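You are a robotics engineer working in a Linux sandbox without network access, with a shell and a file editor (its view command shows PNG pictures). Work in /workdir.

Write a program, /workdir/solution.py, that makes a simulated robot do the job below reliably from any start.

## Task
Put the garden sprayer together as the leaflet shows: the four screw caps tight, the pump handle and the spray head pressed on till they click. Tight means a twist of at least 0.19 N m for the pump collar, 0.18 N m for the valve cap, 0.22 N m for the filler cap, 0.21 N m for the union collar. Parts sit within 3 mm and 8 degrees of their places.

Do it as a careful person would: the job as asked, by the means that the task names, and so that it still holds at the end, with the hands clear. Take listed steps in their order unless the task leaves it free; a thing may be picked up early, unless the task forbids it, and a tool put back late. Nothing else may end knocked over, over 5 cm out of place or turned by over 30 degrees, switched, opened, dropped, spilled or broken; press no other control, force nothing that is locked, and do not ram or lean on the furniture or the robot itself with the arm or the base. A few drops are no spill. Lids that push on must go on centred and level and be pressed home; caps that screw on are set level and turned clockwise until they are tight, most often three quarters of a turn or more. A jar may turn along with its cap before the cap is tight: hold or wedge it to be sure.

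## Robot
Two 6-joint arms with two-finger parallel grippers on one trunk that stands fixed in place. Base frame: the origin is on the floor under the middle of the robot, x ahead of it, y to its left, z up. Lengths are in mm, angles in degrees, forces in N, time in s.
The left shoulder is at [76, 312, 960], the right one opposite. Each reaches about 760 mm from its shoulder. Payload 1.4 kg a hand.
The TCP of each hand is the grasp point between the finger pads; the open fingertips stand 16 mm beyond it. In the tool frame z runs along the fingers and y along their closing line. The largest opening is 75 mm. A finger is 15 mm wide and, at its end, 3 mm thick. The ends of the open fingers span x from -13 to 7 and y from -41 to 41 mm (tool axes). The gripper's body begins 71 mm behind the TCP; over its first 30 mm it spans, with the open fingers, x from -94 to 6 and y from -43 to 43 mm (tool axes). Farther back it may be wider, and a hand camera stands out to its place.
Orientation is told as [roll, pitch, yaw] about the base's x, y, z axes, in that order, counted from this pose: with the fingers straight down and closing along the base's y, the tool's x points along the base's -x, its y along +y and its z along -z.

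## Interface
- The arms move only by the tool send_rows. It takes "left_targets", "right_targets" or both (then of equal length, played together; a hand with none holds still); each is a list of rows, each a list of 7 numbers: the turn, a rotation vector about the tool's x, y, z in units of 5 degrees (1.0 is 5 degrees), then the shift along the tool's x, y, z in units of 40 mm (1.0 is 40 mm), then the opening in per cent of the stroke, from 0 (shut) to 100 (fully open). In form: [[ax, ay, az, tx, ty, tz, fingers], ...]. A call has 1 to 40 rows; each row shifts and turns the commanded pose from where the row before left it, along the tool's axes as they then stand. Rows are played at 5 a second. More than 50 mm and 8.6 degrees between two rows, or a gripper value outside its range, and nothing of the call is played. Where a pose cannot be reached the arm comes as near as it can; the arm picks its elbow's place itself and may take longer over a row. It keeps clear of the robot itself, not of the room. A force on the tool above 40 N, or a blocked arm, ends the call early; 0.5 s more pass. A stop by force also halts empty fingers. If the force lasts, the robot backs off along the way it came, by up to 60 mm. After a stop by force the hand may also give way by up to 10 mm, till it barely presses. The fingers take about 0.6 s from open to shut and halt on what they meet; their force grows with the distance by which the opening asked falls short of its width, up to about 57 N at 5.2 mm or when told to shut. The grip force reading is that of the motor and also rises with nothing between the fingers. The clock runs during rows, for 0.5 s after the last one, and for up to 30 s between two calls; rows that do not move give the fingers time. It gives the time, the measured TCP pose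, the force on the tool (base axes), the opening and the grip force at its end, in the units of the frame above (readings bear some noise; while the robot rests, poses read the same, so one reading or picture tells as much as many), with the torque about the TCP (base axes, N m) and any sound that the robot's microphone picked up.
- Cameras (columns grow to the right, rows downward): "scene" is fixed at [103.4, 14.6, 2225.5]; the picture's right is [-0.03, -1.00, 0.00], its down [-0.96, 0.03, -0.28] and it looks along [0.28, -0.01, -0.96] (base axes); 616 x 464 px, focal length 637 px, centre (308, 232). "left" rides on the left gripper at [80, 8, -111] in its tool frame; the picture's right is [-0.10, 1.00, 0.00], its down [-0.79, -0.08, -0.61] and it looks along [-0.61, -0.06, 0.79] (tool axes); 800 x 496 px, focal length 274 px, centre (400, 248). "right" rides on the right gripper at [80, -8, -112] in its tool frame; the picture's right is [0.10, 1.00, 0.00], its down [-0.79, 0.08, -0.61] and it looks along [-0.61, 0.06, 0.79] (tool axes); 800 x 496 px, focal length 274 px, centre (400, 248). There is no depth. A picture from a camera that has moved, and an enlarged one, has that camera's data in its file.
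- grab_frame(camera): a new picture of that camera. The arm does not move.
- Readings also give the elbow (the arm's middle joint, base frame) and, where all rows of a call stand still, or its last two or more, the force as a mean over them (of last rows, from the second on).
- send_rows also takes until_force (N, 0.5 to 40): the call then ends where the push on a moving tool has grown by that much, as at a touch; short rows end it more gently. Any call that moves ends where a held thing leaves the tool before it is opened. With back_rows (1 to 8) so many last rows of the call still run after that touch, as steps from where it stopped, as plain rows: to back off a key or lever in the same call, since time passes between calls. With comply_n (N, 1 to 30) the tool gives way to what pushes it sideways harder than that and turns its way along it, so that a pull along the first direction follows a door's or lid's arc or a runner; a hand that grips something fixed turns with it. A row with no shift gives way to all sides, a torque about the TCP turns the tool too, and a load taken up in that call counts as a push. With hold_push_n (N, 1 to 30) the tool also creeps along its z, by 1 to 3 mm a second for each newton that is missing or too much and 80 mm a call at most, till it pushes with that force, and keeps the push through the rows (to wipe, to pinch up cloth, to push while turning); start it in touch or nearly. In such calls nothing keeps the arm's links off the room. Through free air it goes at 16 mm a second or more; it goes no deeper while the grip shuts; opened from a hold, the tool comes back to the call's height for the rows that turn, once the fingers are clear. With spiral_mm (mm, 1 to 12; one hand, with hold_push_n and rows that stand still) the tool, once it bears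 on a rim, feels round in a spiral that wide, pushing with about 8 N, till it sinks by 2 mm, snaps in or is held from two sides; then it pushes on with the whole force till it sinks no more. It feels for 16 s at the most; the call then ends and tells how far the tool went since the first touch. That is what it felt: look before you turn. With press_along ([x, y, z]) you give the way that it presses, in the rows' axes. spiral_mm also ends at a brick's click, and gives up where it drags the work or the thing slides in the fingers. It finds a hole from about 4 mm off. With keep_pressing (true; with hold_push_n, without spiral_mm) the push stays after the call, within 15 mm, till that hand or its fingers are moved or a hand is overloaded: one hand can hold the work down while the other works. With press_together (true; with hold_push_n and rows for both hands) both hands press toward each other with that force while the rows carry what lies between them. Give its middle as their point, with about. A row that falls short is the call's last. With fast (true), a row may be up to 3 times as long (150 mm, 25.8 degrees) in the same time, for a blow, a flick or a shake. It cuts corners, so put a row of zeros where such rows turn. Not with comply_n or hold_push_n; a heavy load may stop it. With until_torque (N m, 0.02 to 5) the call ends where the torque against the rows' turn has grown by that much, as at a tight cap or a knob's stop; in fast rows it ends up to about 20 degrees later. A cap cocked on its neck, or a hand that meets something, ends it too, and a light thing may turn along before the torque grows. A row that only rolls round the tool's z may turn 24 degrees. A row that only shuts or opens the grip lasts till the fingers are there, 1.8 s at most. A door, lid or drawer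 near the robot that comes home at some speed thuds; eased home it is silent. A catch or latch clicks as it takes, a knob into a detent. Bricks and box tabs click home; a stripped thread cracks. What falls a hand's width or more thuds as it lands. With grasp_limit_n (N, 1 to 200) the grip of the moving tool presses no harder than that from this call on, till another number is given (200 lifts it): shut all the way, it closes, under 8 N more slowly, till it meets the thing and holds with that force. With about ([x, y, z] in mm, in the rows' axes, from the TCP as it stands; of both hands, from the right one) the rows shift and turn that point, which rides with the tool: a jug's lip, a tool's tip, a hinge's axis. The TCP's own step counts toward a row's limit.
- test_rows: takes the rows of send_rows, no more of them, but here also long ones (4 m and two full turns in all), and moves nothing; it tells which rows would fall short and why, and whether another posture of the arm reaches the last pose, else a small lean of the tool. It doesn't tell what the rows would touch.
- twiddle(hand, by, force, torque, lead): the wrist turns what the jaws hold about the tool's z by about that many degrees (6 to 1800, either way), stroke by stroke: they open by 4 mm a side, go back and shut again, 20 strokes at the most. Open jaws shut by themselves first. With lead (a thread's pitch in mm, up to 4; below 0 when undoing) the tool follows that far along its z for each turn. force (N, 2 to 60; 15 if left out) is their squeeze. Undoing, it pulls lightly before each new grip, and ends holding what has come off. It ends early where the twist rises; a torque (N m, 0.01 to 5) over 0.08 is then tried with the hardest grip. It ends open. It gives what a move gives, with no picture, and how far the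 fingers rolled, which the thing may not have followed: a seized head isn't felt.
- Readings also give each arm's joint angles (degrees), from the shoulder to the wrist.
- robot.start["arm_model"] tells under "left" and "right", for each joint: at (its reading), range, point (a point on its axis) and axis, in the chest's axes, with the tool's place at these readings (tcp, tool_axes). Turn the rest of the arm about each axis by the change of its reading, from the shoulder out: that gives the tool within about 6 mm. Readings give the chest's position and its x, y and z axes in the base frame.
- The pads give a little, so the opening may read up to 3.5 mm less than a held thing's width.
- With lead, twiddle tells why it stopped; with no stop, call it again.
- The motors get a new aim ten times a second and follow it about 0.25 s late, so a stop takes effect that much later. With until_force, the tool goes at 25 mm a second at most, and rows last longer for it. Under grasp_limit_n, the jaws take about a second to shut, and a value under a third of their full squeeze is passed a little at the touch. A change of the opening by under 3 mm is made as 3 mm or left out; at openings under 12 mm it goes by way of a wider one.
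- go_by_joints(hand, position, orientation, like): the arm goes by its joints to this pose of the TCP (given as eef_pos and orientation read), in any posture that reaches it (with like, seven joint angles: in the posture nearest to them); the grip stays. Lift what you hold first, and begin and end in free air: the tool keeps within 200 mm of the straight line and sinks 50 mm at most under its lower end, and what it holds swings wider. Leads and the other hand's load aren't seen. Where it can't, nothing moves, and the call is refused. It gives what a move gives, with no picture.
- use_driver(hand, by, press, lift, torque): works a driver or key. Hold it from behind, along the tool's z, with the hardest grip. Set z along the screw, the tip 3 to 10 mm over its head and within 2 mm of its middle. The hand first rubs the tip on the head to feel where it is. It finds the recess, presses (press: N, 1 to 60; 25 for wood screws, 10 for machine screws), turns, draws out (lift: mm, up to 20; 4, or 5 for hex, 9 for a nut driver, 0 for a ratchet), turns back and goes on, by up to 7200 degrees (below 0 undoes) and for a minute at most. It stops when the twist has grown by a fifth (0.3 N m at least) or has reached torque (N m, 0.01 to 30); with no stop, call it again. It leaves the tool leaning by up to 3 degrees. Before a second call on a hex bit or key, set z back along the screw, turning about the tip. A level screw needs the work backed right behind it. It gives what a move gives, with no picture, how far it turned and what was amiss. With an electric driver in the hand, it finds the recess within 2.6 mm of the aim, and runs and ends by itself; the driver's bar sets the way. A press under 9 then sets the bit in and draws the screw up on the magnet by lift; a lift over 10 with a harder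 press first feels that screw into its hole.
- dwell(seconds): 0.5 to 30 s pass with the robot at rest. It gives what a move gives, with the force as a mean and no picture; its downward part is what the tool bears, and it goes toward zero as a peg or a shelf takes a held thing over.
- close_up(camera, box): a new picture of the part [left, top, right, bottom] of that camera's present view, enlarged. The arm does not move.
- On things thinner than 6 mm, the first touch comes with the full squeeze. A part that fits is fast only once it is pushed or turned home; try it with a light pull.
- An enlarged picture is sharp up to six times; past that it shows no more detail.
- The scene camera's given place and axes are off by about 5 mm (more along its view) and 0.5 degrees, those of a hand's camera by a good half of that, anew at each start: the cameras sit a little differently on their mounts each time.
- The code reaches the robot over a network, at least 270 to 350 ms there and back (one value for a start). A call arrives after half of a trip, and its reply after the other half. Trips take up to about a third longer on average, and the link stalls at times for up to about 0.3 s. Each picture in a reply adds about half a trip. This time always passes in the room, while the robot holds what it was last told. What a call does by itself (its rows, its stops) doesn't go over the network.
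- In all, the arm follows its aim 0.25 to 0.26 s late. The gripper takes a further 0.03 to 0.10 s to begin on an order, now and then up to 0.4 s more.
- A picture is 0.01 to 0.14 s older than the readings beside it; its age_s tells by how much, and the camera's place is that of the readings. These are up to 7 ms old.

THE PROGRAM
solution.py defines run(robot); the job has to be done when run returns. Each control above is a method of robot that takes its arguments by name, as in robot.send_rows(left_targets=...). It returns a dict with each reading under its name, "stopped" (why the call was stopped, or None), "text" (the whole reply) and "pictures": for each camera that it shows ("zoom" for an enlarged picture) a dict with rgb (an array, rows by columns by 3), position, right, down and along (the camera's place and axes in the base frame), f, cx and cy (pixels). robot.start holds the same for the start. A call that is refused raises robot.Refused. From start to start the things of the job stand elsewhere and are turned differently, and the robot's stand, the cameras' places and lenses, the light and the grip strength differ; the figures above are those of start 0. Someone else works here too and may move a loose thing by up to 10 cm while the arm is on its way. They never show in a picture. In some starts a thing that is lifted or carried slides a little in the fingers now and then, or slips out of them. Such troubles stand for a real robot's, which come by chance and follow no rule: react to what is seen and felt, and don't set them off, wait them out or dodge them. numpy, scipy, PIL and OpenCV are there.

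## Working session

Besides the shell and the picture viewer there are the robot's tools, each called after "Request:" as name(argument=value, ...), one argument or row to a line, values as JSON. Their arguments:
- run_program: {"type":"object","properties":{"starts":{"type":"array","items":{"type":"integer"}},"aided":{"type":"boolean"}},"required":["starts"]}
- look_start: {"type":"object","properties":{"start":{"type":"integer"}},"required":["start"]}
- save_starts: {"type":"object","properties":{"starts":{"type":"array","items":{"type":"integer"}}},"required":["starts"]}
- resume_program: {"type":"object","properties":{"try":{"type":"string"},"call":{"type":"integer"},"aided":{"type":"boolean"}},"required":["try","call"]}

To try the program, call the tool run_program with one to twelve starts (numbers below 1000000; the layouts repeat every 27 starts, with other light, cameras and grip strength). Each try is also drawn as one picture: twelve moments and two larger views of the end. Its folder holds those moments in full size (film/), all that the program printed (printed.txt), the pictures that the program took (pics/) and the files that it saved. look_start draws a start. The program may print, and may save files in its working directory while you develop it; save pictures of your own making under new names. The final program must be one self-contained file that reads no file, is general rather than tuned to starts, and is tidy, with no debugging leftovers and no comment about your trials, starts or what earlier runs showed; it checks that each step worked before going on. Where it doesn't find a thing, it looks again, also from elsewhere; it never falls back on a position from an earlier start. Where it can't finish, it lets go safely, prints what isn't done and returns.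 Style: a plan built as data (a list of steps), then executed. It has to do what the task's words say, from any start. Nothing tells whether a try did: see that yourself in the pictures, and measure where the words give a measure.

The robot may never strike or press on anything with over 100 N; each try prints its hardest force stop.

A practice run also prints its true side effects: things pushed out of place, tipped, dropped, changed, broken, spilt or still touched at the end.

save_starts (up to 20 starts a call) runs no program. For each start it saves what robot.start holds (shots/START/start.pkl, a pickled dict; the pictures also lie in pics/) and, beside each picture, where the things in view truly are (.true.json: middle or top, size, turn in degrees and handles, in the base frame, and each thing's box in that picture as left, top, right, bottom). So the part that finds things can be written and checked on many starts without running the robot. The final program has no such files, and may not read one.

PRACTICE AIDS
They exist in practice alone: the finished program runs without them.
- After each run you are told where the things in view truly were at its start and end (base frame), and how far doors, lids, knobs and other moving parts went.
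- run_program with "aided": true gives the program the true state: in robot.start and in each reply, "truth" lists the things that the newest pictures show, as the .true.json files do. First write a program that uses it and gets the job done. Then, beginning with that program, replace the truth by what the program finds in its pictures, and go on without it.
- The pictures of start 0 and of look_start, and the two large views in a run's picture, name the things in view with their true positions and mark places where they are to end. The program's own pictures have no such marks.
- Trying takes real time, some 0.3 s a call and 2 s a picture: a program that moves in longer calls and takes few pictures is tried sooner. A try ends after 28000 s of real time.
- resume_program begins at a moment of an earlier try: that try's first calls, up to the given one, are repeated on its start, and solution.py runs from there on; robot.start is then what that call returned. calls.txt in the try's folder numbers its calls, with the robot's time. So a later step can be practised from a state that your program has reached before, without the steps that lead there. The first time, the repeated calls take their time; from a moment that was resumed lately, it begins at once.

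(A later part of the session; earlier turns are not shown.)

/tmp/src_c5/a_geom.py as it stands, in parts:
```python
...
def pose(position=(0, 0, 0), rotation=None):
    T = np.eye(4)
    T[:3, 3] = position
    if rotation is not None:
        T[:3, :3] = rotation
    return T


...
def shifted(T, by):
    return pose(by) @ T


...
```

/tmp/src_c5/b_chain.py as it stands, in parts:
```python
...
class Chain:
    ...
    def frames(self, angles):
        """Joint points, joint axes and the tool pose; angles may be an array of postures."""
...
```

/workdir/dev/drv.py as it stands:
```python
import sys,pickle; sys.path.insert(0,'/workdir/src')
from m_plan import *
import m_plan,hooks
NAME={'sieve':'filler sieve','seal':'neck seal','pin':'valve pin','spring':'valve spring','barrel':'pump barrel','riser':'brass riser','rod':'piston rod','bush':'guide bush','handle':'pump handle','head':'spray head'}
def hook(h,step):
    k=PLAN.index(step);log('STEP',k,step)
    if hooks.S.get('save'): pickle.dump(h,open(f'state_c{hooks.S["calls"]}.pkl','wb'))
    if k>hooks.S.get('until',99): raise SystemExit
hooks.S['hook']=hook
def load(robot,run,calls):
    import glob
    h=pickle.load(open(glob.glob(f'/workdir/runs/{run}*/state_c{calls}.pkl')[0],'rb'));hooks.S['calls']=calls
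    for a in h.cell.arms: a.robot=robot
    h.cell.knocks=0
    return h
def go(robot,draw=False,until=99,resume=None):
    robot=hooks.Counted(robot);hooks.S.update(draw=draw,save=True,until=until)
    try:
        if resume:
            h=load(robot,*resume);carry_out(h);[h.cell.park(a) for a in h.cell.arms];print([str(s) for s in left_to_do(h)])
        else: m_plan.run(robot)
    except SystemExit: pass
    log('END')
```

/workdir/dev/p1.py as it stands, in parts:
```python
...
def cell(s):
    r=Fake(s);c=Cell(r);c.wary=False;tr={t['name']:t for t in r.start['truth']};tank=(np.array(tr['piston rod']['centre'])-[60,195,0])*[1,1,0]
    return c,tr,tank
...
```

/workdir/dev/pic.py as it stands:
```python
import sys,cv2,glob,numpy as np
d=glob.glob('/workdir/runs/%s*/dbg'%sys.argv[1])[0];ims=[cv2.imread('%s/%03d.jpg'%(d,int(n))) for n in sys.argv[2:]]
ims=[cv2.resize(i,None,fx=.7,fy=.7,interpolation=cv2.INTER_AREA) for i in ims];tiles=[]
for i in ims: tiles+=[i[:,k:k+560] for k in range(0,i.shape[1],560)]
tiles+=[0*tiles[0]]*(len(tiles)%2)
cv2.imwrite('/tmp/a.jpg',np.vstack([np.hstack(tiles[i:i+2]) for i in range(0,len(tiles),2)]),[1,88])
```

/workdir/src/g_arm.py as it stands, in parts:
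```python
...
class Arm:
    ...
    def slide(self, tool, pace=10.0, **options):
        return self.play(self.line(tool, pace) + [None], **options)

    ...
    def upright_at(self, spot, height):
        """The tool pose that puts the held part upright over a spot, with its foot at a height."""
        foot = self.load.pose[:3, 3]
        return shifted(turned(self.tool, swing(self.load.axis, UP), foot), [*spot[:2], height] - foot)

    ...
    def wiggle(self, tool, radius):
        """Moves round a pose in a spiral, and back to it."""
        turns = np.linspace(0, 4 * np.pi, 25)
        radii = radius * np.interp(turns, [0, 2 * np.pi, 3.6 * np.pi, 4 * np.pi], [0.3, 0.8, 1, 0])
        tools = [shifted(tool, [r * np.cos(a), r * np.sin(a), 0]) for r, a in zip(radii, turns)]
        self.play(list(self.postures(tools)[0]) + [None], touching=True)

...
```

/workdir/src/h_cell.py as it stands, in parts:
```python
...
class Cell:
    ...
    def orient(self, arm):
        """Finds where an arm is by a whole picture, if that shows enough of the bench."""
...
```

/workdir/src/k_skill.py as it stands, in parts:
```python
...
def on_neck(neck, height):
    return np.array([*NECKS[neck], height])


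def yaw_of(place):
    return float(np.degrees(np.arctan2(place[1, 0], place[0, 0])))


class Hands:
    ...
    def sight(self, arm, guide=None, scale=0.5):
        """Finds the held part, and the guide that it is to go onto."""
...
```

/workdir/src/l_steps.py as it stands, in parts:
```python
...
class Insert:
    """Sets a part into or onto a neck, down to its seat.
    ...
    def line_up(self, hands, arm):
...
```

```bash
cd /workdir; head -90 runs/026_start2/log.txt | cut -c1-240
```

```text
[ 804   1 c874] STEP 17 fit the head
[ 815  11 c874] head right (1.0, 13, 70, 7.0, 8, 29.0) 0.66 28 [-18.99  49.59  76.86  71.65  25.59  -3.09]
[ 819  11 c875] travel left 1 21 [1.63 0.53] False
[ 823  11 c877] travel right 2 22 [3.13 0.42] False
[ 824  11 c878]   orient right (0.8267716535433071, 254) (1.7134774161846242, 0.41380289185913416)
[ 824  11 c878]   pic 1 
[ 826  12 c879]   pic 2 
[ 826  12 c879]   look head (0.9568345323741008, 139) [-1.49 -0.    0.37] 0.78 nudge (2.291779582359374, 0.43031642825283467)
[ 827  12 c880]    approach [ 1.97 -0.08  2.47] 0.6 [ 0.04  0.33  0.08 -0.31  0.39  0.4 ]
[ 828  12 c881]    approach [0.2  0.03 1.07] 0.18 [-0.06  0.3   0.12 -0.48  0.76  0.29]
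[ 828  12 c882]   pic 3 
[ 828  12 c882]   look head (0.9327731092436975, 119) [ 0.15  0.41 -0.44] 0.45 nudge (2.135387026866933, 0.38419229115231346)
[ 829  12 c883]    approach [0.11 0.3  0.56] 0.32 [ 0.05  0.42 -0.15 -0.2   0.36  0.39]
[ 829  12 c883]   at grasp [ 0.11  0.3   0.56  0.2  -0.23 -0.07]
[ 831  12 c884]   gripped 25.2 of 26
[ 840  12 c886] travel right 2 31 [1.85 0.81] False
[ 842  13 c887]   orient right (0.8096192384769539, 499) (1.5219956050027679, 0.2836984568395633)
[ 842  13 c887]   pic 4 
[ 856  13 c888] travel left 1 25 [2.65 0.36] False
[ 858  13 c889]   orient left (0.9128205128205128, 195) (1.2275719240791296, 0.22621648451502852)
[ 858  13 c889]   pic 5 
[ 862  14 c891]   pic 6 
[ 862  14 c891]   sight (0.8270676691729323, 133) (0.9210526315789473, 76) off [ -4.26  -0.33 932.51] guide [-0.12  1.07] lean [-0.01 -1.24] F [-0.5  0.8  0.7] hand [ 7.85 -0.16  9.42]
[ 867  14 c892]    approach [ 0.34  0.01 -1.06] 0.45 [-0.17  0.33 -0.05 -0.98  0.03 -0.24]
[ 871  15 c894]   pic 7 
[ 871  15 c894]   sight (0.8984375, 128) (0.9166666666666666, 72) off [ -0.13   1.16 923.37] guide [-0.17  1.03] lean [0.09 0.13] F [ 0.7 -0.3  1.1] hand [ 7.79 -0.12  9.51]
[ 880  16 c897]   pic 8 
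[ 880  16 c897]   sight (0.8978102189781022, 137) None off [  0.5    0.94 917.25] guide None lean [0.07 0.29] F [-6.1 -0.5  3.2] hand [ 7.79 -0.03  9.55]
[ 886  16 c899]   push 2.0 [-0.96  0.14  0.85 -0.05  0.47  0.11] [-5.8 -1.3  3.9] 916.45
[ 888  16 c900]   push 4.0 [-1.03  0.13  0.84 -0.05  0.48  0.11] [-8.  -1.4  6.5] 916.46
[ 890  16 c901]   push 6.0 [-1.36  0.03  0.56 -0.05  0.41  0.12] [-8.3 -1.1  5.9] 916.74
[ 893  16 c902]   push 8.0 [-1.09  0.09  0.86 -0.13  0.74  0.12] [-5.2  0.   6.1] 916.47
[ 895  16 c903]   push 10.0 [-1.06  0.05  1.07 -0.14  0.74  0.1 ] [-8.5 -0.4  6.4] 916.27
[ 897  16 c904]   push 12.0 [-1.53 -0.06  1.09 -0.13  0.71  0.1 ] [-10.4  -1.6   7.1] 916.24
[ 899  16 c905]   push 14.0 [-1.41 -0.03  1.49 -0.12  0.65  0.1 ] [-6.8 -0.4  8.1] 915.83
[ 901  16 c906]   push 16.0 [-1.74 -0.11  1.59 -0.18  0.94  0.1 ] [-9.1 -1.3  8.6] 915.77
[ 904  16 c907]   push 18.0 [-1.93 -0.18  1.7  -0.17  0.92  0.08] [-10.9  -2.    8. ] 915.66
[ 906  16 c908]   push 20.0 [-3.06 -0.58  1.4  -0.16  0.81  0.04] [-11.1  -3.8   9.6] 915.94
[ 908  16 c909]   push 22.0 [-3.2  -0.61  1.21 -0.18  0.92  0.03] [-8.  -0.7  9.3] 916.14
[ 910  16 c910]   push 24.0 [-2.04 -0.34  2.94 -0.13  0.72  0.03] [-6.5 -0.8  9.7] 914.39
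[ 912  16 c911]   push 26.0 [-1.58  0.1   3.75 -0.13  0.61  0.01] [-8.1 -1.3 11.1] 913.57
[ 914  16 c912]   push 28.0 [-1.3   0.17  4.14 -0.1   0.49  0.01] [-8.6 -0.8 11.3] 913.17
[ 916  16 c913]   push 30.0 [-0.59 -0.48  4.77 -0.13  0.58 -0.07] [-8.4 -1.8 12.2] 912.54
[ 919  16 c914]   push 32.0 [-0.57 -0.48  5.07 -0.11  0.5  -0.07] [-11.2  -2.   12.2] 912.23
[ 921  16 c915]   push 34.0 [-0.84 -0.11  5.87 -0.09  0.4  -0.03] [-11.6  -0.5  12.8] 911.42
[ 924  16 c916]   push 36.0 [-2.02 -0.39  5.68 -0.09  0.4  -0.02] [-12.2  -2.4  14.6] 911.61
[ 927  16 c917]   push 38.0 [-2.4  -0.83  5.9  -0.15  0.83  0.09] [-11.1  -1.6  15.6] 911.44
[ 929  16 c918]   push 40.0 [-2.51 -0.1   6.1  -0.15  0.82  0.17] [-10.1  -0.3  15.2] 911.25
[ 931  16 c919]   push 42.0 [-2.1   0.12  6.78 -0.11  0.68  0.18] [-11.   -0.6  14.3] 910.54
[ 935  17 c921]   pic 9 
[ 935  17 c921]   sight (0.8939393939393939, 132) None off [  3.     0.87 914.83] guide None lean [0.04 1.17] F [-11.   -0.6  14.3] hand [7.58 0.02 9.71]
[ 943  17 c924]   pic 10 
[ 943  17 c924]   sight (0.46715328467153283, 137) None off [  2.9    1.63 912.28] guide None lean [-0.44 -0.93] F [-4.7 -1.5  0.3] hand [7.41 0.09 9.94]
[ 948  18 c926]   pic 11 
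[ 948  18 c926]   sight (0.6623376623376623, 154) None off [  0.32   1.69 909.12] guide None lean [ 0.15 -0.82] F [-4.7 -1.5  0.3] hand [11.13 -0.2   8.71]
[ 954  20 c928]   pic 12 
[ 954  20 c928]   sight (0.6149068322981367, 161) None off [ -3.02   2.62 910.04] guide None lean [-1.62 -5.59] F [-4.7 -1.5  0.3] hand [11.03  0.71  5.56]
[ 954  20 c928] TROUBLE fit the head : the head isn't seen in the hand
[ 964  20 c931] STEP 17 fit the head
[ 975  31 c931] head right (1.0, 13, 50, 7.0, 8, 38.5) 0.55 28 [ 7.07 27.2  75.22 27.08 10.1  -5.68]
[1006  31 c932] travel left 1 25 [4.63 0.71] False
[1012  31 c934] travel right 1 7 [1.48 0.24] False
[1012  32 c935]   orient right (0.8082706766917294, 532) (0.8028216572611979, 0.12322500986380254)
[1012  32 c935]   pic 13 
[1014  32 c936]   pic 14 
[1014  32 c936]   look head (0.33884297520661155, 121) [ 2.73  6.86 -0.24] 5.67 nudge (0.49053509881439833, 0.1731356717019629)
[1014  32 c936] TROUBLE fit the head : the head isn't where it was
[1015  32 c939] STEP 17 fit the head
[1017  32 c940] travel right 1 18 [1.01 0.22] False
[1017  32 c940] inspect head [-213. -222.  777.]
[1018  32 c941] travel right 1 6 [1.1  0.24] False
[1018  33 c942]   orient right (0.7853403141361257, 191) (0.8802418702539813, 0.4135970478249289)
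[1018  33 c942]   pic 15 
[1021  33 c944] travel right 2 21 [2.12 0.76] False
[1022  33 c945]   orient right (0.8280254777070064, 157) (0.558216517893318, 0.24590139960216614)
[1022  33 c945]   pic 16 
[1023  33 c946] sweep [-243. -342.  750.] 0.21065776
[1024  33 c947] travel right 1 14 [2.57 0.51] False
[1025  34 c948]   orient right (0.5833333333333334, 48) (0.32454738100951996, 0.20949992304236953)
[1025  34 c948]   pic 17 
[1026  34 c949]   finding head [  29.44 -468.99  762.72] 24.13 [ 0.   -0.52  0.    0.  ] False
[1026  34 c949] inspect head [  35.03 -170.14  777.  ]
[1028  34 c950] travel right 2 34 [3.41 0.82] False
[1029  34 c951]   orient right (0.7116883116883117, 385) (1.0959803541572266, 0.18241165921427716)
[1029  34 c951]   pic 18 
[1031  35 c953] travel right 2 22 [1.93 0.35] False
[1032  35 c954]   orient right (0.8228782287822878, 542) (0.8962051078112858, 0.16366212842429545)
[1032  35 c954]   pic 19 
[1034  36 c955]   finding head [  39.15 -159.66  773.15] 89.73 [35.33  0.41  0.78 39.93] True
[1036  39 c955] head right (0.0, 6.05, -45, 34.0, 16, 8.5) 1.28 28 [ -7.94  50.9   74.83   9.68  30.02 -26.04]
```

```bash
cd /workdir; python dev/pic.py 026 8 9 10 12; python - <<'E'
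import cv2,glob
fs=sorted(glob.glob('/workdir/runs/001_start0/pics/*zoom.png'))
print([(f[-12:],cv2.imread(f).shape) for f in fs])
E
```

```text
[('001_zoom.png', (464, 616, 3)), ('002_zoom.png', (464, 616, 3)), ('003_zoom.png', (464, 616, 3)), ('004_zoom.png', (464, 616, 3)), ('005_zoom.png', (464, 616, 3)), ('006_zoom.png', (464, 616, 3)), ('007_zoom.png', (464, 616, 3)), ('008_zoom.png', (464, 616, 3)), ('009_zoom.png', (464, 616, 3)), ('011_zoom.png', (464, 616, 3))]
```

View /tmp/a.jpg

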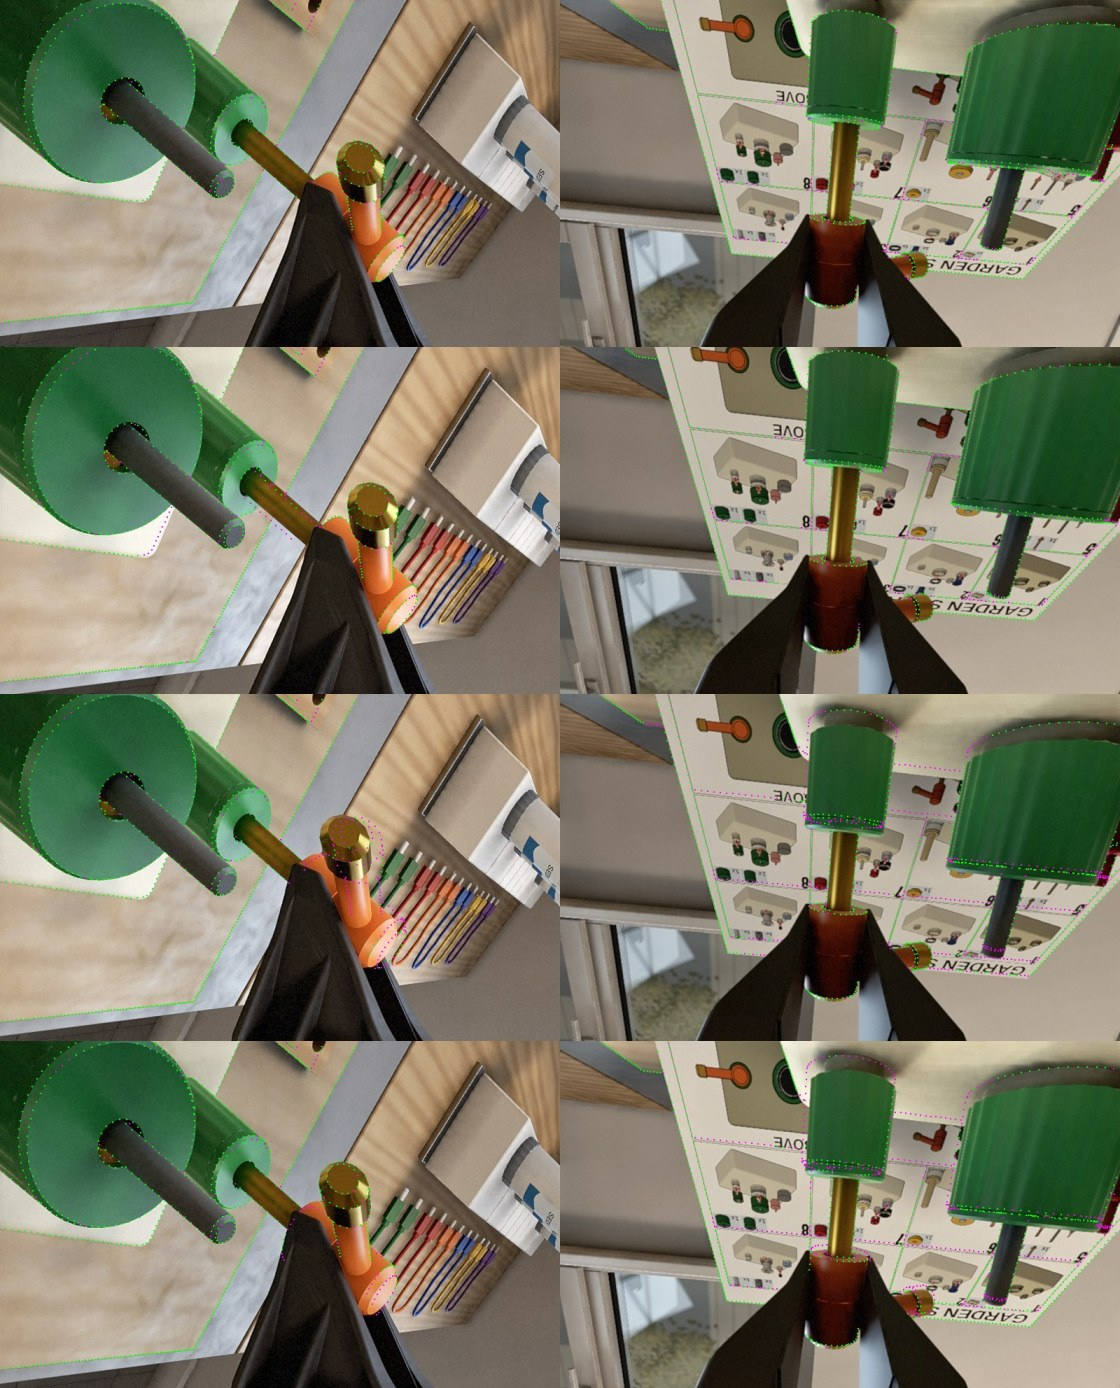

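```bash
cd /workdir; python - <<'E'
import cv2,glob,numpy as np
fs=sorted(glob.glob('/workdir/runs/001_start0/pics/*zoom.png'))
ims=[cv2.resize(cv2.imread(f),(462,348)) for f in fs[:9]]
cv2.imwrite('/tmp/a.jpg',np.vstack([np.hstack(ims[i:i+3]) for i in (0,3,6)]))
E
ls runs/004_start0/pics | head -50 | tr '\n' ' '
```

```text
000_left.json 000_left.png 000_right.json 000_right.png 000_scene.json 000_scene.png 047_right.json 047_right.png 
```

View /tmp/a.jpg

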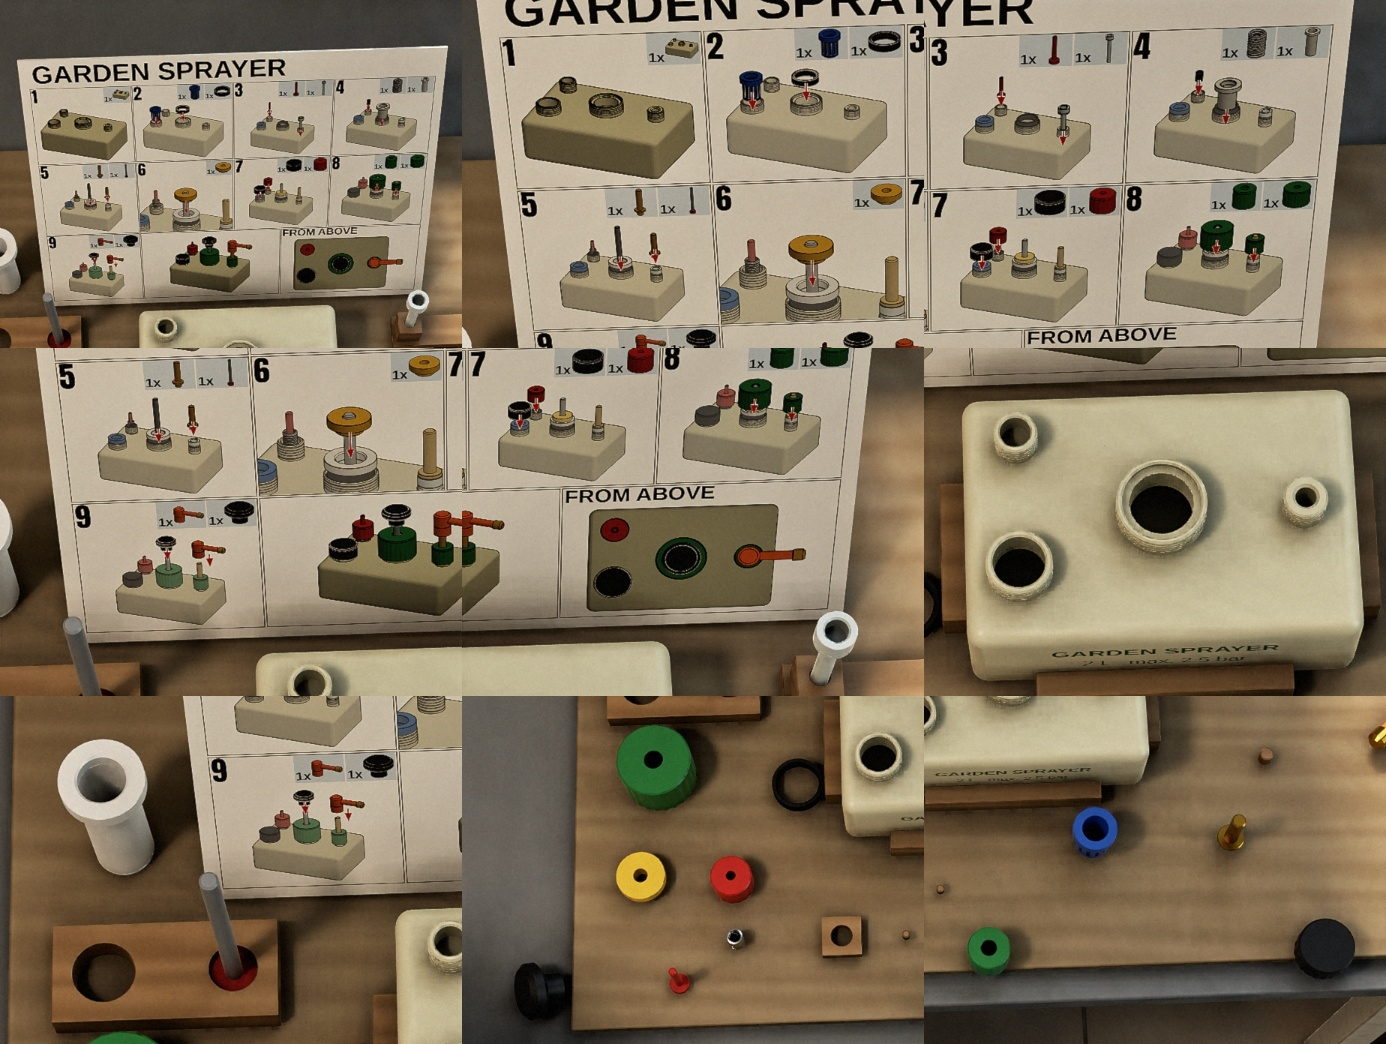

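```bash
cd /workdir; cat src/b_chain.py src/e_calib.py; cat src/a_geom.py | head -92
```

```text
from a_geom import *

# --------------------------------------------------------------------------------------
# Arm kinematics
# --------------------------------------------------------------------------------------


class Chain:
    """Closed-form kinematics of one arm, with its measures taken from the arm model.

    Its six angles are: heading, shoulder, elbow, wrist pitch, wrist yaw and roll, in degrees;
    with all of them zero the arm stands straight up.
    """

    JOINTS = [0, 1, 3, 4, 5, 6]

    def __init__(self, model, chest):
        points = np.array(model["point"])[self.JOINTS] + chest
        axes = np.array(model["axis"])[self.JOINTS]
        tool = pose(np.array(model["tcp"]) + chest, np.array(model["tool_axes"]).T)
        x, z = tool[:3, 0], tool[:3, 2]
        wrist = points[5] + z * np.dot(points[4] - points[5], z)
        self.base = np.array([points[0, 0], points[0, 1], points[1, 2]])
        self.shoulder = np.linalg.norm(points[1] - self.base)
        self.upper = np.linalg.norm(points[2] - points[1])
        self.fore = np.linalg.norm(points[3] - points[2])
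        self.neck = np.linalg.norm(wrist - points[3])
        self.hand = np.array([np.dot(tool[:3, 3] - wrist, x), 0, np.dot(tool[:3, 3] - wrist, z)])
        angles = self.solve(tool[None])[0][0]
        signs = np.sign(np.sum(self.frames(angles)[1] * axes, axis=1))
        span = np.array(model["range"])[self.JOINTS] - np.array(model["at"])[self.JOINTS, None]
        self.limits = np.sort(angles[:, None] + signs[:, None] * span, axis=1)

    def solve(self, tools):
        """Angles for an array of tool poses, and by how many mm the arm is short of stretched."""
        R, z = tools[:, :3, :3], tools[:, :3, 2]
        wrist = tools[:, :3, 3] - R @ self.hand - self.base
        heading = np.arctan2(wrist[:, 1], wrist[:, 0])
        out = np.stack([np.cos(heading), np.sin(heading), 0 * heading], 1)
        side = np.stack([-out[:, 1], out[:, 0], 0 * heading], 1)
        pitch = np.arctan2(np.sum(z * out, 1), z[:, 2]) % (2 * np.pi)
        yaw = np.arcsin(np.clip(np.sum(z * side, 1), -1, 1))
        ahead = out * np.cos(pitch)[:, None] - UP * np.sin(pitch)[:, None]
        roll = np.arctan2(-np.sum(ahead * R[:, :, 1], 1), np.sum(ahead * R[:, :, 0], 1))
        r = np.hypot(wrist[:, 0], wrist[:, 1]) - self.shoulder - self.neck * np.sin(pitch)
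        h = wrist[:, 2] - self.neck * np.cos(pitch)
        far = np.hypot(r, h)
        cosine = (far ** 2 - self.upper ** 2 - self.fore ** 2) / (2 * self.upper * self.fore)
        elbow = np.arccos(np.clip(cosine, -1, 1))
        lean = np.arctan2(r, h) - np.arctan2(self.fore * np.sin(elbow),
                                             self.upper + self.fore * np.cos(elbow))
        angles = np.stack([heading, lean, elbow, pitch - lean - elbow, yaw, roll], 1)
        return np.degrees(angles), self.upper + self.fore - far

    def slack(self, tools):
        """How far each pose is from the nearest limit of the arm, in degrees or mm."""
        angles, spare = self.solve(tools)
        room = np.minimum(angles - self.limits[:, 0], self.limits[:, 1] - angles).min(axis=1)
        return np.minimum(room, spare)

    def angles(self, tool):
        return self.solve(tool[None])[0][0]

    def frames(self, angles):
        """Joint points, joint axes and the tool pose; angles may be an array of postures."""
        q = np.radians(np.asarray(angles, float))
        heading, yaw, roll = q[..., 0, None], q[..., 4, None], q[..., 5, None]
        zero = 0 * heading
        out = np.concatenate([np.cos(heading), np.sin(heading), zero], -1)
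        side = np.concatenate([-np.sin(heading), np.cos(heading), zero], -1)
        leans = np.cumsum(q[..., 1:4], -1)[..., None]
        links = out[..., None, :] * np.sin(leans) + UP * np.cos(leans)
        base = self.base + zero
        shoulder = base + self.shoulder * out
        elbow = shoulder + self.upper * links[..., 0, :]
        bend = elbow + self.fore * links[..., 1, :]
        wrist = bend + self.neck * links[..., 2, :]
        ahead = np.cross(side, links[..., 2, :])
        z = links[..., 2, :] * np.cos(yaw) + side * np.sin(yaw)
        x = ahead * np.cos(roll) + np.cross(z, ahead) * np.sin(roll)
        tool = np.zeros(q.shape[:-1] + (4, 4))
        tool[..., :3, :3] = np.stack([x, np.cross(z, x), z], -1)
        tool[..., :3, 3] = wrist + tool[..., :3, :3] @ self.hand
        tool[..., 3, 3] = 1
        points = np.stack([base, shoulder, elbow, bend, wrist, wrist], -2)
        axes = np.stack([UP + zero, side, side, side, -ahead, z], -2)
        return points, axes, tool

    def tool(self, angles):
        return self.frames(angles)[2]
from d_fit import *

# --------------------------------------------------------------------------------------
# Where an arm truly is. The bench's frame has the base's axes and its origin under the tank.
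# --------------------------------------------------------------------------------------


def twist_between(A, B):
    """The twist that takes pose A to B, as a shift of its origin and a turn."""
    return np.concatenate([B[..., :3, 3] - A[..., :3, 3],
                           rotvec(B[..., :3, :3] @ np.swapaxes(A[..., :3, :3], -1, -2))], -1)


def about_origin(point):
    """Turns a shift of the point and a turn about it into a twist."""
    change = np.eye(6)
    change[:3, 3:] = np.cross(point, np.eye(3)).T
    return change


class Calibration:
    """An arm's joint offsets, its place at the bench and its camera's place on the hand.

    They are learnt from the pictures in which the bench has been found.
    """

    SPREAD = np.array([0.8, 0.8, 1.0, 4.0, 2.0, 2.0] + [16.0, 14.0, 8.0] + [2.0, 2.0, 3.5] + [0.3] * 3)
    SCATTER = np.array([0.6] * 3 + [np.radians(0.12)] * 3)

    def __init__(self, chain, mount, bench):
        self.chain, self.given_mount, self.bench = chain, mount, np.asarray(bench, float)
        self.values, self.spread = np.zeros(15), np.diag(self.SPREAD ** 2)
        self.sights, self.mount_sights = [], []

    def mount(self, values=None):
        values = self.values if values is None else values
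        return self.given_mount @ pose(values[9:12], rot(np.radians(values[12:])))

    def true_tool(self, angles, values=None):
        values = self.values if values is None else values
        return shifted(self.chain.tool(angles + values[:6]), values[6:9] - self.bench)

    def camera(self, angles, values=None):
        return self.true_tool(angles, values) @ self.mount(values)

    def postures(self, tools):
        """The angles that the motors read at true tool poses, and the slack that is left."""
        angles, spare = self.chain.solve(shifted(tools, self.bench - self.values[6:9]))
        angles = angles - self.values[:6]
        limits = self.chain.limits
        room = np.minimum(angles - limits[:, 0], limits[:, 1] - angles).min(axis=1)
        return angles, np.minimum(room, spare)

    def linearised(self, place):
        now = place(self.values)
        return now, np.stack([twist_between(now, place(self.values + 0.01 * way)) / 0.01
                              for way in np.eye(15)], -1)

    def doubt(self, angles):
        """The ways in which the camera may be off at a posture."""
        now, slopes = self.linearised(lambda values: self.camera(angles, values))
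        spread = slopes @ self.spread @ slopes.T + np.diag(self.SCATTER ** 2)
        return about_origin(now[:3, 3]) @ np.linalg.cholesky(spread)

    def learn(self, angles, camera, knowledge):
        """Takes in a camera's pose, known by the given inverse covariance."""
        knowledge = np.linalg.solve(np.eye(6) + knowledge * self.SCATTER ** 2, knowledge)
        self.sights.append((angles, camera, knowledge))
        self.update()

    def learn_mount(self, mount, knowledge):
        self.mount_sights.append((mount, knowledge))
        self.update()

    def update(self):
        for _ in range(3):
            normal, pull = np.diag(self.SPREAD ** -2.0), -self.values / self.SPREAD ** 2
            terms = [(*self.linearised(self.mount), *sight) for sight in self.mount_sights]
            if self.sights:
                angles, cameras, knowledge = (np.array(column) for column in zip(*self.sights))
                terms += zip(*self.linearised(lambda v: self.camera(angles, v)), cameras, knowledge)
            for now, slopes, seen, knowledge in terms:
                miss = twist_between(now, seen)
                knowledge = knowledge / (1 + max(0.0, miss @ knowledge @ miss - 15) / 30)
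                normal += slopes.T @ knowledge @ slopes
                pull += slopes.T @ knowledge @ miss
            self.spread = np.linalg.inv(normal)
            self.values = self.values + self.spread @ pull
from collections import namedtuple

import numpy as np
from scipy.spatial.transform import Rotation

# --------------------------------------------------------------------------------------
# Geometry helpers. A pose is a 4 x 4 matrix; lengths are in mm.
# --------------------------------------------------------------------------------------

UP = np.array([0.0, 0.0, 1.0])
TOOL_DOWN = np.diag([-1.0, 1.0, -1.0])


def unit(v):
    v = np.asarray(v, float)
    return v / np.maximum(np.linalg.norm(v, axis=-1, keepdims=True), 1e-12)


def rot(vector):
    return Rotation.from_rotvec(np.asarray(vector, float)).as_matrix()


def rotvec(matrix):
    return Rotation.from_matrix(matrix).as_rotvec()


def pose(position=(0, 0, 0), rotation=None):
    T = np.eye(4)
    T[:3, 3] = position
    if rotation is not None:
        T[:3, :3] = rotation
    return T


def inv(T):
    return pose(-T[:3, :3].T @ T[:3, 3], T[:3, :3].T)


def apply(T, points):
    return np.asarray(points, float) @ T[:3, :3].T + T[:3, 3]


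def shifted(T, by):
    return pose(by) @ T


def turned(T, vector, about):
    R = rot(vector)
    return pose(about - R @ about, R) @ T


def angle_between(a, b):
    return float(np.degrees(np.arctan2(np.linalg.norm(np.cross(a, b)), np.dot(a, b))))


def swing(a, b):
    """The shortest turn, as a rotation vector, that takes direction a to b."""
    return unit(np.cross(a, b)) * np.radians(angle_between(a, b))


def wrap(degrees):
    return (degrees + 180.0) % 360.0 - 180.0


def axis_pose(origin, axis, side=None):
    """A pose whose z is the axis and whose x points toward side."""
    z = unit(axis)
    if side is None:
        side = np.array([1.0, 0, 0]) if abs(z[0]) < 0.9 else np.array([0, 1.0, 0])
    y = unit(np.cross(z, side))
    return pose(origin, np.column_stack([np.cross(y, z), y, z]))


def tool_axes(yaw, tilt):
    """Tool axes with a level closing line; the fingers lean by tilt toward the heading yaw."""
    yaw, tilt = np.broadcast_arrays(np.radians(yaw), np.radians(tilt))
    cy, sy, ct, st = np.cos(yaw), np.sin(yaw), np.cos(tilt), np.sin(tilt)
    x = np.stack([-ct * cy, -ct * sy, -st], -1)
    y = np.stack([-sy, cy, 0 * cy], -1)
    z = np.stack([st * cy, st * sy, -ct], -1)
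    return np.stack([x, y, z], -1)


def blend(A, B, share):
    turn = rotvec(B[:3, :3] @ A[:3, :3].T)
    return pose(A[:3, 3] + share * (B[:3, 3] - A[:3, 3]), rot(share * turn) @ A[:3, :3])


def gap(A, B):
    """Distance in mm and angle in degrees between two poses."""
    return (float(np.linalg.norm(A[:3, 3] - B[:3, 3])),
            float(np.degrees(np.linalg.norm(rotvec(A[:3, :3].T @ B[:3, :3])))))
```

```bash
cd /workdir; python - <<'E'
import cv2,glob,numpy as np,json
fs=sorted(glob.glob('/workdir/runs/026_start2/pics/*zoom.png'),key=lambda f:int(f.split('/')[-1].split('_')[0]))
print([f.split('/')[-1] for f in fs][:30])
ims=[cv2.imread(f) for f in fs if int(f.split('/')[-1].split('_')[0]) in (879,882,953,954)]
print(len(ims))
ims=[(255*(i/255.)**.7).astype('u1') for i in ims]
while len(ims)<4: ims.append(ims[0]*0)
cv2.imwrite('/tmp/a.jpg',np.vstack([np.hstack(ims[:2]),np.hstack(ims[2:4])]))
E
```

```text
['945_zoom.png', '948_zoom.png', '957_zoom.png', '958_zoom.png', '960_zoom.png', '961_zoom.png', '963_zoom.png', '964_zoom.png', '987_zoom.png', '988_zoom.png', '990_zoom.png', '991_zoom.png', '992_zoom.png', '993_zoom.png', '994_zoom.png', '995_zoom.png', '1003_zoom.png', '1011_zoom.png', '1014_zoom.png', '1017_zoom.png', '1020_zoom.png', '1023_zoom.png', '1026_zoom.png', '1030_zoom.png', '1033_zoom.png', '1036_zoom.png', '1039_zoom.png', '1042_zoom.png', '1046_zoom.png', '1050_zoom.png']
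0Traceback (most recent call last):
  File "<stdin>", line 7, in <module>
IndexError: list index out of range
```

```bash
cd /workdir; cat > solution.py <<'E'
import sys; sys.path.insert(0,'/workdir/dev')
from drv import *
def jac(arm):
    p,a,t=arm.chain.frames(arm.motors)
    return np.hstack([np.cross(a,t[:3,3]-p)/1000,a])
def note(arm,tag):
    tau=jac(arm)@np.r_[arm.force,arm.moment]
    log(tag,'foot',arm.load.pose[:3,3]-on_neck('union',0),'F',arm.force,'M',arm.moment,'err',arm.aim-arm.motors,'tau',tau)
def lower(self,hands,arm):
    part=arm.load;cell=hands.cell
    hands.sight(arm,cell.parts['riser'],1.5)
    self.line_up(hands,arm)
    log('yaw',yaw_of(part.pose))
    spot=self.spot(cell,'riser')
    pickle.dump(hands,open(f'state_c{hooks.S["calls"]}.pkl','wb'))
    for h in (922,921,920,919,918,917,916,915,914):
        arm.slide(arm.upright_at(spot,h),2.0,touching=True);note(arm,h)
    hands.sight(arm,cell.parts['riser'])
    tool=arm.upright_at(spot,910)
    for dx,dy in((0,0),(-1,0),(-2,0),(-3,0),(-4,0),(-2,1.5),(-2,-1.5),(0,0)):
        arm.slide(shifted(tool,[dx,dy,0]),2.0,touching=True);note(arm,(dx,dy))
    hands.sight(arm,cell.parts['riser'])
    arm.wiggle(tool,3.);note(arm,'wig')
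    cell.orient(arm);hands.sight(arm,cell.parts['riser'])
    tool=arm.upright_at(spot,900)
    arm.wiggle(tool,3.);note(arm,'wig')
    cell.orient(arm);hands.sight(arm,cell.parts['riser'])
    raise SystemExit
Insert.lower=lower
def run(robot): go(robot,draw=True,resume=('025',874))
E
```

```text
(no output)
```

Request:
resume_program(
  try="025_start2",
  call=874,
)

```text
start 2: the program ran to its end; ended at 2138 s after 51 calls; force stops 0; side effects: gs head is still touched; picture: runs/027_start2/film.png
truly, at the start (base frame, mm): neck seal middle [390.0, 118.0, 768.0], turned -114.0 degrees; pump barrel middle [722.0, 182.0, 808.0], turned -117.0 degrees; piston rod middle [660.0, 62.0, 832.0], turned -90.0 degrees; guide bush middle [519.0, 36.0, 770.0], turned 161.0 degrees; valve pin middle [448.0, 127.0, 786.0], turned -22.0 degrees; valve spring middle [408.0, 25.0, 772.0], turned 131.0 degrees; filler sieve middle [409.0, -188.0, 783.0], turned 19.0 degrees; dip tube middle [660.0, -323.0, 811.0], turned -90.0 degrees; brass riser middle [480.0, -118.0, 793.0], turned -87.0 degrees; pump collar middle [575.0, 132.0, 783.0], turned -90.0 degrees; pump handle middle [477.0, 184.0, 777.0], turned 94.0 degrees; valve cap middle [464.0, 35.0, 775.0], turned 100.0 degrees; filler cap middle [467.0, -249.0, 774.0], turned 2.0 degrees; union collar middle [497.0, -348.0, 778.0], turned 42.0 degrees; spray head middle [396.0, -311.0, 773.0], turned 68.0 degrees; sprayer tank middle [600.0, -133.0, 809.0], turned -90.0 degrees
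truly, at the end (base frame, mm): piston rod middle [606.0, -132.0, 857.0], turned -103.0 degrees; guide bush middle [606.0, -132.0, 877.0], turned 149.0 degrees; valve pin middle [646.0, -56.0, 865.0], turned -48.0 degrees; brass riser middle [607.0, -208.0, 893.0], turned -105.0 degrees; pump collar middle [605.0, -133.0, 869.0], turned -114.0 degrees; pump handle middle [477.0, 184.0, 777.0], turned 94.0 degrees; valve cap middle [647.0, -57.0, 858.0], turned 65.0 degrees; filler cap middle [575.0, -57.0, 859.0], turned 15.0 degrees; union collar middle [605.0, -209.0, 863.0], turned 40.0 degrees; spray head middle [621.0, -187.0, 941.0], turned 56.0 degrees; sprayer tank middle [602.0, -133.0, 813.0], turned -90.0 degrees; garden sprayer board middle [645.0, -133.0, 773.0], turned -90.0 degrees; leaflet middle [802.0, -133.0, 895.0], turned -90.0 degrees
```

```bash
cd /workdir; sed -n 14,200p runs/027_start2/log.txt | cut -c1-260; python dev/pic.py 027 8 9 11 13
```

```text
[  25  12 c883]   at grasp [ 0.06  0.04  0.18  0.14 -0.15  0.28]
[  27  12 c884]   gripped 25.2 of 26
[  34  12 c886] travel right 2 31 [1.54 0.72] False
[  35  13 c887]   orient right (0.806910569105691, 492) (1.9161519061395296, 0.24681105511548)
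[  35  13 c887]   pic 4 
[  49  13 c888] travel left 1 25 [2.4  0.26] False
[  51  13 c889]   orient left (0.9030612244897959, 196) (1.4043600491707633, 0.2368587927770807)
[  51  13 c889]   pic 5 
[  55  15 c891]   pic 6 
[  55  15 c891]   sight (0.7985074626865671, 134) (0.9210526315789473, 76) off [ -3.77  -0.03 933.08] guide [-0.14  1.09] lean [ 0.18 -0.64] F [0.1 0.3 0.5] hand [ 7.05 -0.35  9.48]
[  60  15 c892]    approach [-0.2   1.73 -1.03] 0.23 [-0.1   0.37  0.06 -1.28 -0.18  0.13]
[  63  15 c893]    approach [ 0.54  1.41 -0.14] 0.16 [-0.24  0.27  0.15 -1.12 -0.03  0.16]
[  66  15 c894]    approach [ 0.04 -0.15 -1.15] 0.23 [-0.16  0.24  0.21 -1.41 -0.06  0.12]
[  69  16 c896]   pic 7 
[  69  16 c896]   sight (0.8125, 144) (0.9444444444444444, 72) off [  0.31   0.66 923.76] guide [-0.22  1.03] lean [-0.11 -0.19] F [-0.4  0.1  1.5] hand [ 7.06 -0.11  9.51]
[  69  16 c896] yaw 60.02
[  73  16 c897] 922 foot [  0.48  -0.82 921.69] F [ 0.9  0.3 -0.2] M [0.02 0.05 0.06] err [-0.01  0.2   0.31 -1.39 -0.23 -0.41] tau [ 0.14  0.13 -0.12 -0.02  0.11  0.01]
[  75  16 c898] 921 foot [  0.16   0.09 922.09] F [1.  0.2 0.4] M [0.01 0.08 0.01] err [-0.09  0.11 -0.05 -0.78 -0.26  0.48] tau [ 0.02 -0.16 -0.36 -0.13  0.04  0.02]
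[  77  16 c899] 920 foot [ -0.47  -0.17 920.71] F [-2.4 -1.1 -0.2] M [ 0.01 -0.02  0.03] err [ 0.05  0.51 -0.22  0.13 -0.72  0.09] tau [-0.33  0.14  0.75  0.32 -0.13 -0.05]
[  79  16 c900] 919 foot [ -0.37  -0.43 920.4 ] F [-0.6  0.  -0.5] M [-0.01  0.    0.01] err [ 0.09  0.6  -0.19 -0.56 -0.72  0.12] tau [ 0.07  0.28  0.37  0.18  0.02 -0.01]
[  82  16 c901] 918 foot [  0.32  -0.18 919.85] F [-0.2 -0.4  1.2] M [-0.02  0.04  0.02] err [-0.05  0.46 -0.22 -0.85 -0.28  0.52] tau [-0.17 -0.57 -0.38 -0.18 -0.06 -0.04]
[  83  16 c902] 917 foot [  0.18   1.2  917.77] F [-2.7 -0.6  1.8] M [0.   0.02 0.02] err [-0.16  0.32 -0.25  0.61 -0.35  0.31] tau [-0.05 -0.84  0.02 -0.04 -0.08 -0.03]
[  85  16 c903] 916 foot [  0.16   0.94 917.47] F [-0.6  0.1  1.5] M [ 0.02 -0.02 -0.01] err [-0.01  0.46 -0.23  0.47 -0.02 -0.54] tau [ 0.1  -0.79 -0.49 -0.28 -0.    0.03]
[  86  16 c904] 915 foot [  0.33   0.53 916.68] F [-4.9 -0.8  2.8] M [ 0.    0.06 -0.02] err [ 0.07  0.46 -0.19  0.42 -0.65 -0.5 ] tau [ 0.01 -1.26  0.24  0.04 -0.15 -0.03]
[  88  16 c905] 914 foot [  0.84  -0.78 916.4 ] F [-7.2 -0.9  3.9] M [-0.05  0.06  0.01] err [ 0.05  0.45 -0.19  0.6  -0.36  0.1 ] tau [ 0.19 -1.75  0.41  0.08 -0.16 -0.1 ]
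[  91  17 c907]   pic 8 
[  91  17 c907]   sight (0.825503355704698, 149) (0.9166666666666666, 60) off [  0.     0.66 916.38] guide [-0.05  0.85] lean [-0.02  0.36] F [-7.2 -0.9  3.9] hand [ 6.96 -0.06  9.67]
[  96  17 c908] (0, 0) foot [  4.1    0.71 918.13] F [-5.9 -1.2  5.9] M [0.   0.08 0.03] err [-0.05  0.47  0.23  0.38  0.22  0.13] tau [-0.07 -2.85 -0.75 -0.53 -0.21 -0.06]
[ 100  17 c909] (-1, 0) foot [  2.64   0.46 917.23] F [-3.5  0.7  3.8] M [-0.06  0.02 -0.02] err [0.05 0.04 0.17 1.59 0.53 0.08] tau [ 0.67 -1.86 -0.67 -0.42  0.05 -0.02]
[ 104  17 c910] (-2, 0) foot [  0.52  -0.05 916.34] F [-2.8  0.8  3.5] M [-0.02  0.04 -0.02] err [ 0.05  0.17 -0.02  1.43  0.48  0.13] tau [ 0.66 -1.71 -0.71 -0.42  0.08  0.02]
[ 108  17 c911] (-3, 0) foot [ -0.01   0.15 915.8 ] F [-4.2 -1.5  5.4] M [-0.04  0.08 -0.02] err [ 0.04  0.44 -0.02  1.66  0.45  0.76] tau [-0.43 -2.59 -0.93 -0.57 -0.32 -0.1 ]
[ 111  17 c912] (-4, 0) foot [ -0.43   1.3  916.19] F [-1.5  0.2  0.8] M [-0.01 -0.04  0.  ] err [-0.04 -0.14 -0.09  2.26  0.38  0.8 ] tau [ 0.25 -0.41  0.01 -0.05  0.03 -0.  ]
[ 116  17 c913] (-2, 1.5) foot [  0.59   1.84 915.83] F [-7.9 -1.   5.4] M [0.   0.04 0.02] err [ 0.01  0.47 -0.37  1.9   0.11  0.73] tau [ 0.22 -2.54 -0.05 -0.24 -0.17 -0.05]
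[ 120  17 c914] (-2, -1.5) foot [  0.82   1.35 915.71] F [-3.6  0.2  4.4] M [-0.07  0.12 -0.01] err [-0.33  0.18 -0.19  1.76  0.54  0.14] tau [ 0.42 -2.06 -0.75 -0.43 -0.02 -0.06]
[ 123  17 c915] (0, 0) foot [  2.5    1.37 916.4 ] F [-9.5  0.1  6.3] M [0.03 0.13 0.  ] err [-0.15  0.56 -0.23  1.57 -0.1   0.15] tau [ 0.91 -2.91 -0.   -0.21 -0.    0.02]
[ 127  18 c917]   pic 9 
[ 127  18 c917]   sight (0.831081081081081, 148) (0.896551724137931, 58) off [  2.65   0.98 916.56] guide [2.56 1.01] lean [-0.35  1.46] F [-9.5  0.1  6.3] hand [6.94 0.1  9.71]
[ 142  18 c918] wig foot [  2.67  -0.28 916.7 ] F [-3.   0.9  4.6] M [-0.01  0.11  0.03] err [-0.08  0.1  -0.13  1.87  0.02  0.67] tau [ 0.79 -2.22 -1.06 -0.57  0.14  0.02]
[ 144  18 c919]   orient right (0.8192307692307692, 520) (1.0006493365789466, 0.13090067628923832)
[ 144  18 c919]   pic 10 
[ 149  19 c921]   pic 11 
[ 149  19 c921]   sight (0.8992805755395683, 139) (0.9137931034482759, 58) off [  2.54   0.72 916.51] guide [2.48 0.93] lean [-0.09  1.44] F [-3.   0.9  4.6] hand [ 6.94 -0.05  9.61]
[ 164  19 c922] wig foot [  7.87   0.21 918.02] F [-4.3  0.6  6. ] M [0.   0.05 0.02] err [-0.01  0.36  0.05  3.88  0.08  0.51] tau [ 0.73 -3.   -1.35 -0.85  0.06  0.03]
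[ 165  19 c923]   orient right (0.7408163265306122, 490) (1.6190269000958057, 0.3957938417772289)
[ 165  19 c923]   pic 12 
[ 170  20 c925]   pic 13 
[ 170  20 c925]   sight (0.8359375, 128) (0.6290322580645161, 62) off [  9.07   1.37 918.56] guide [0.74 1.09] lean [-0.82  4.42] F [-4.3  0.6  6. ] hand [ 6.37 -0.   10.15]
[ 170  20 c925] END
```

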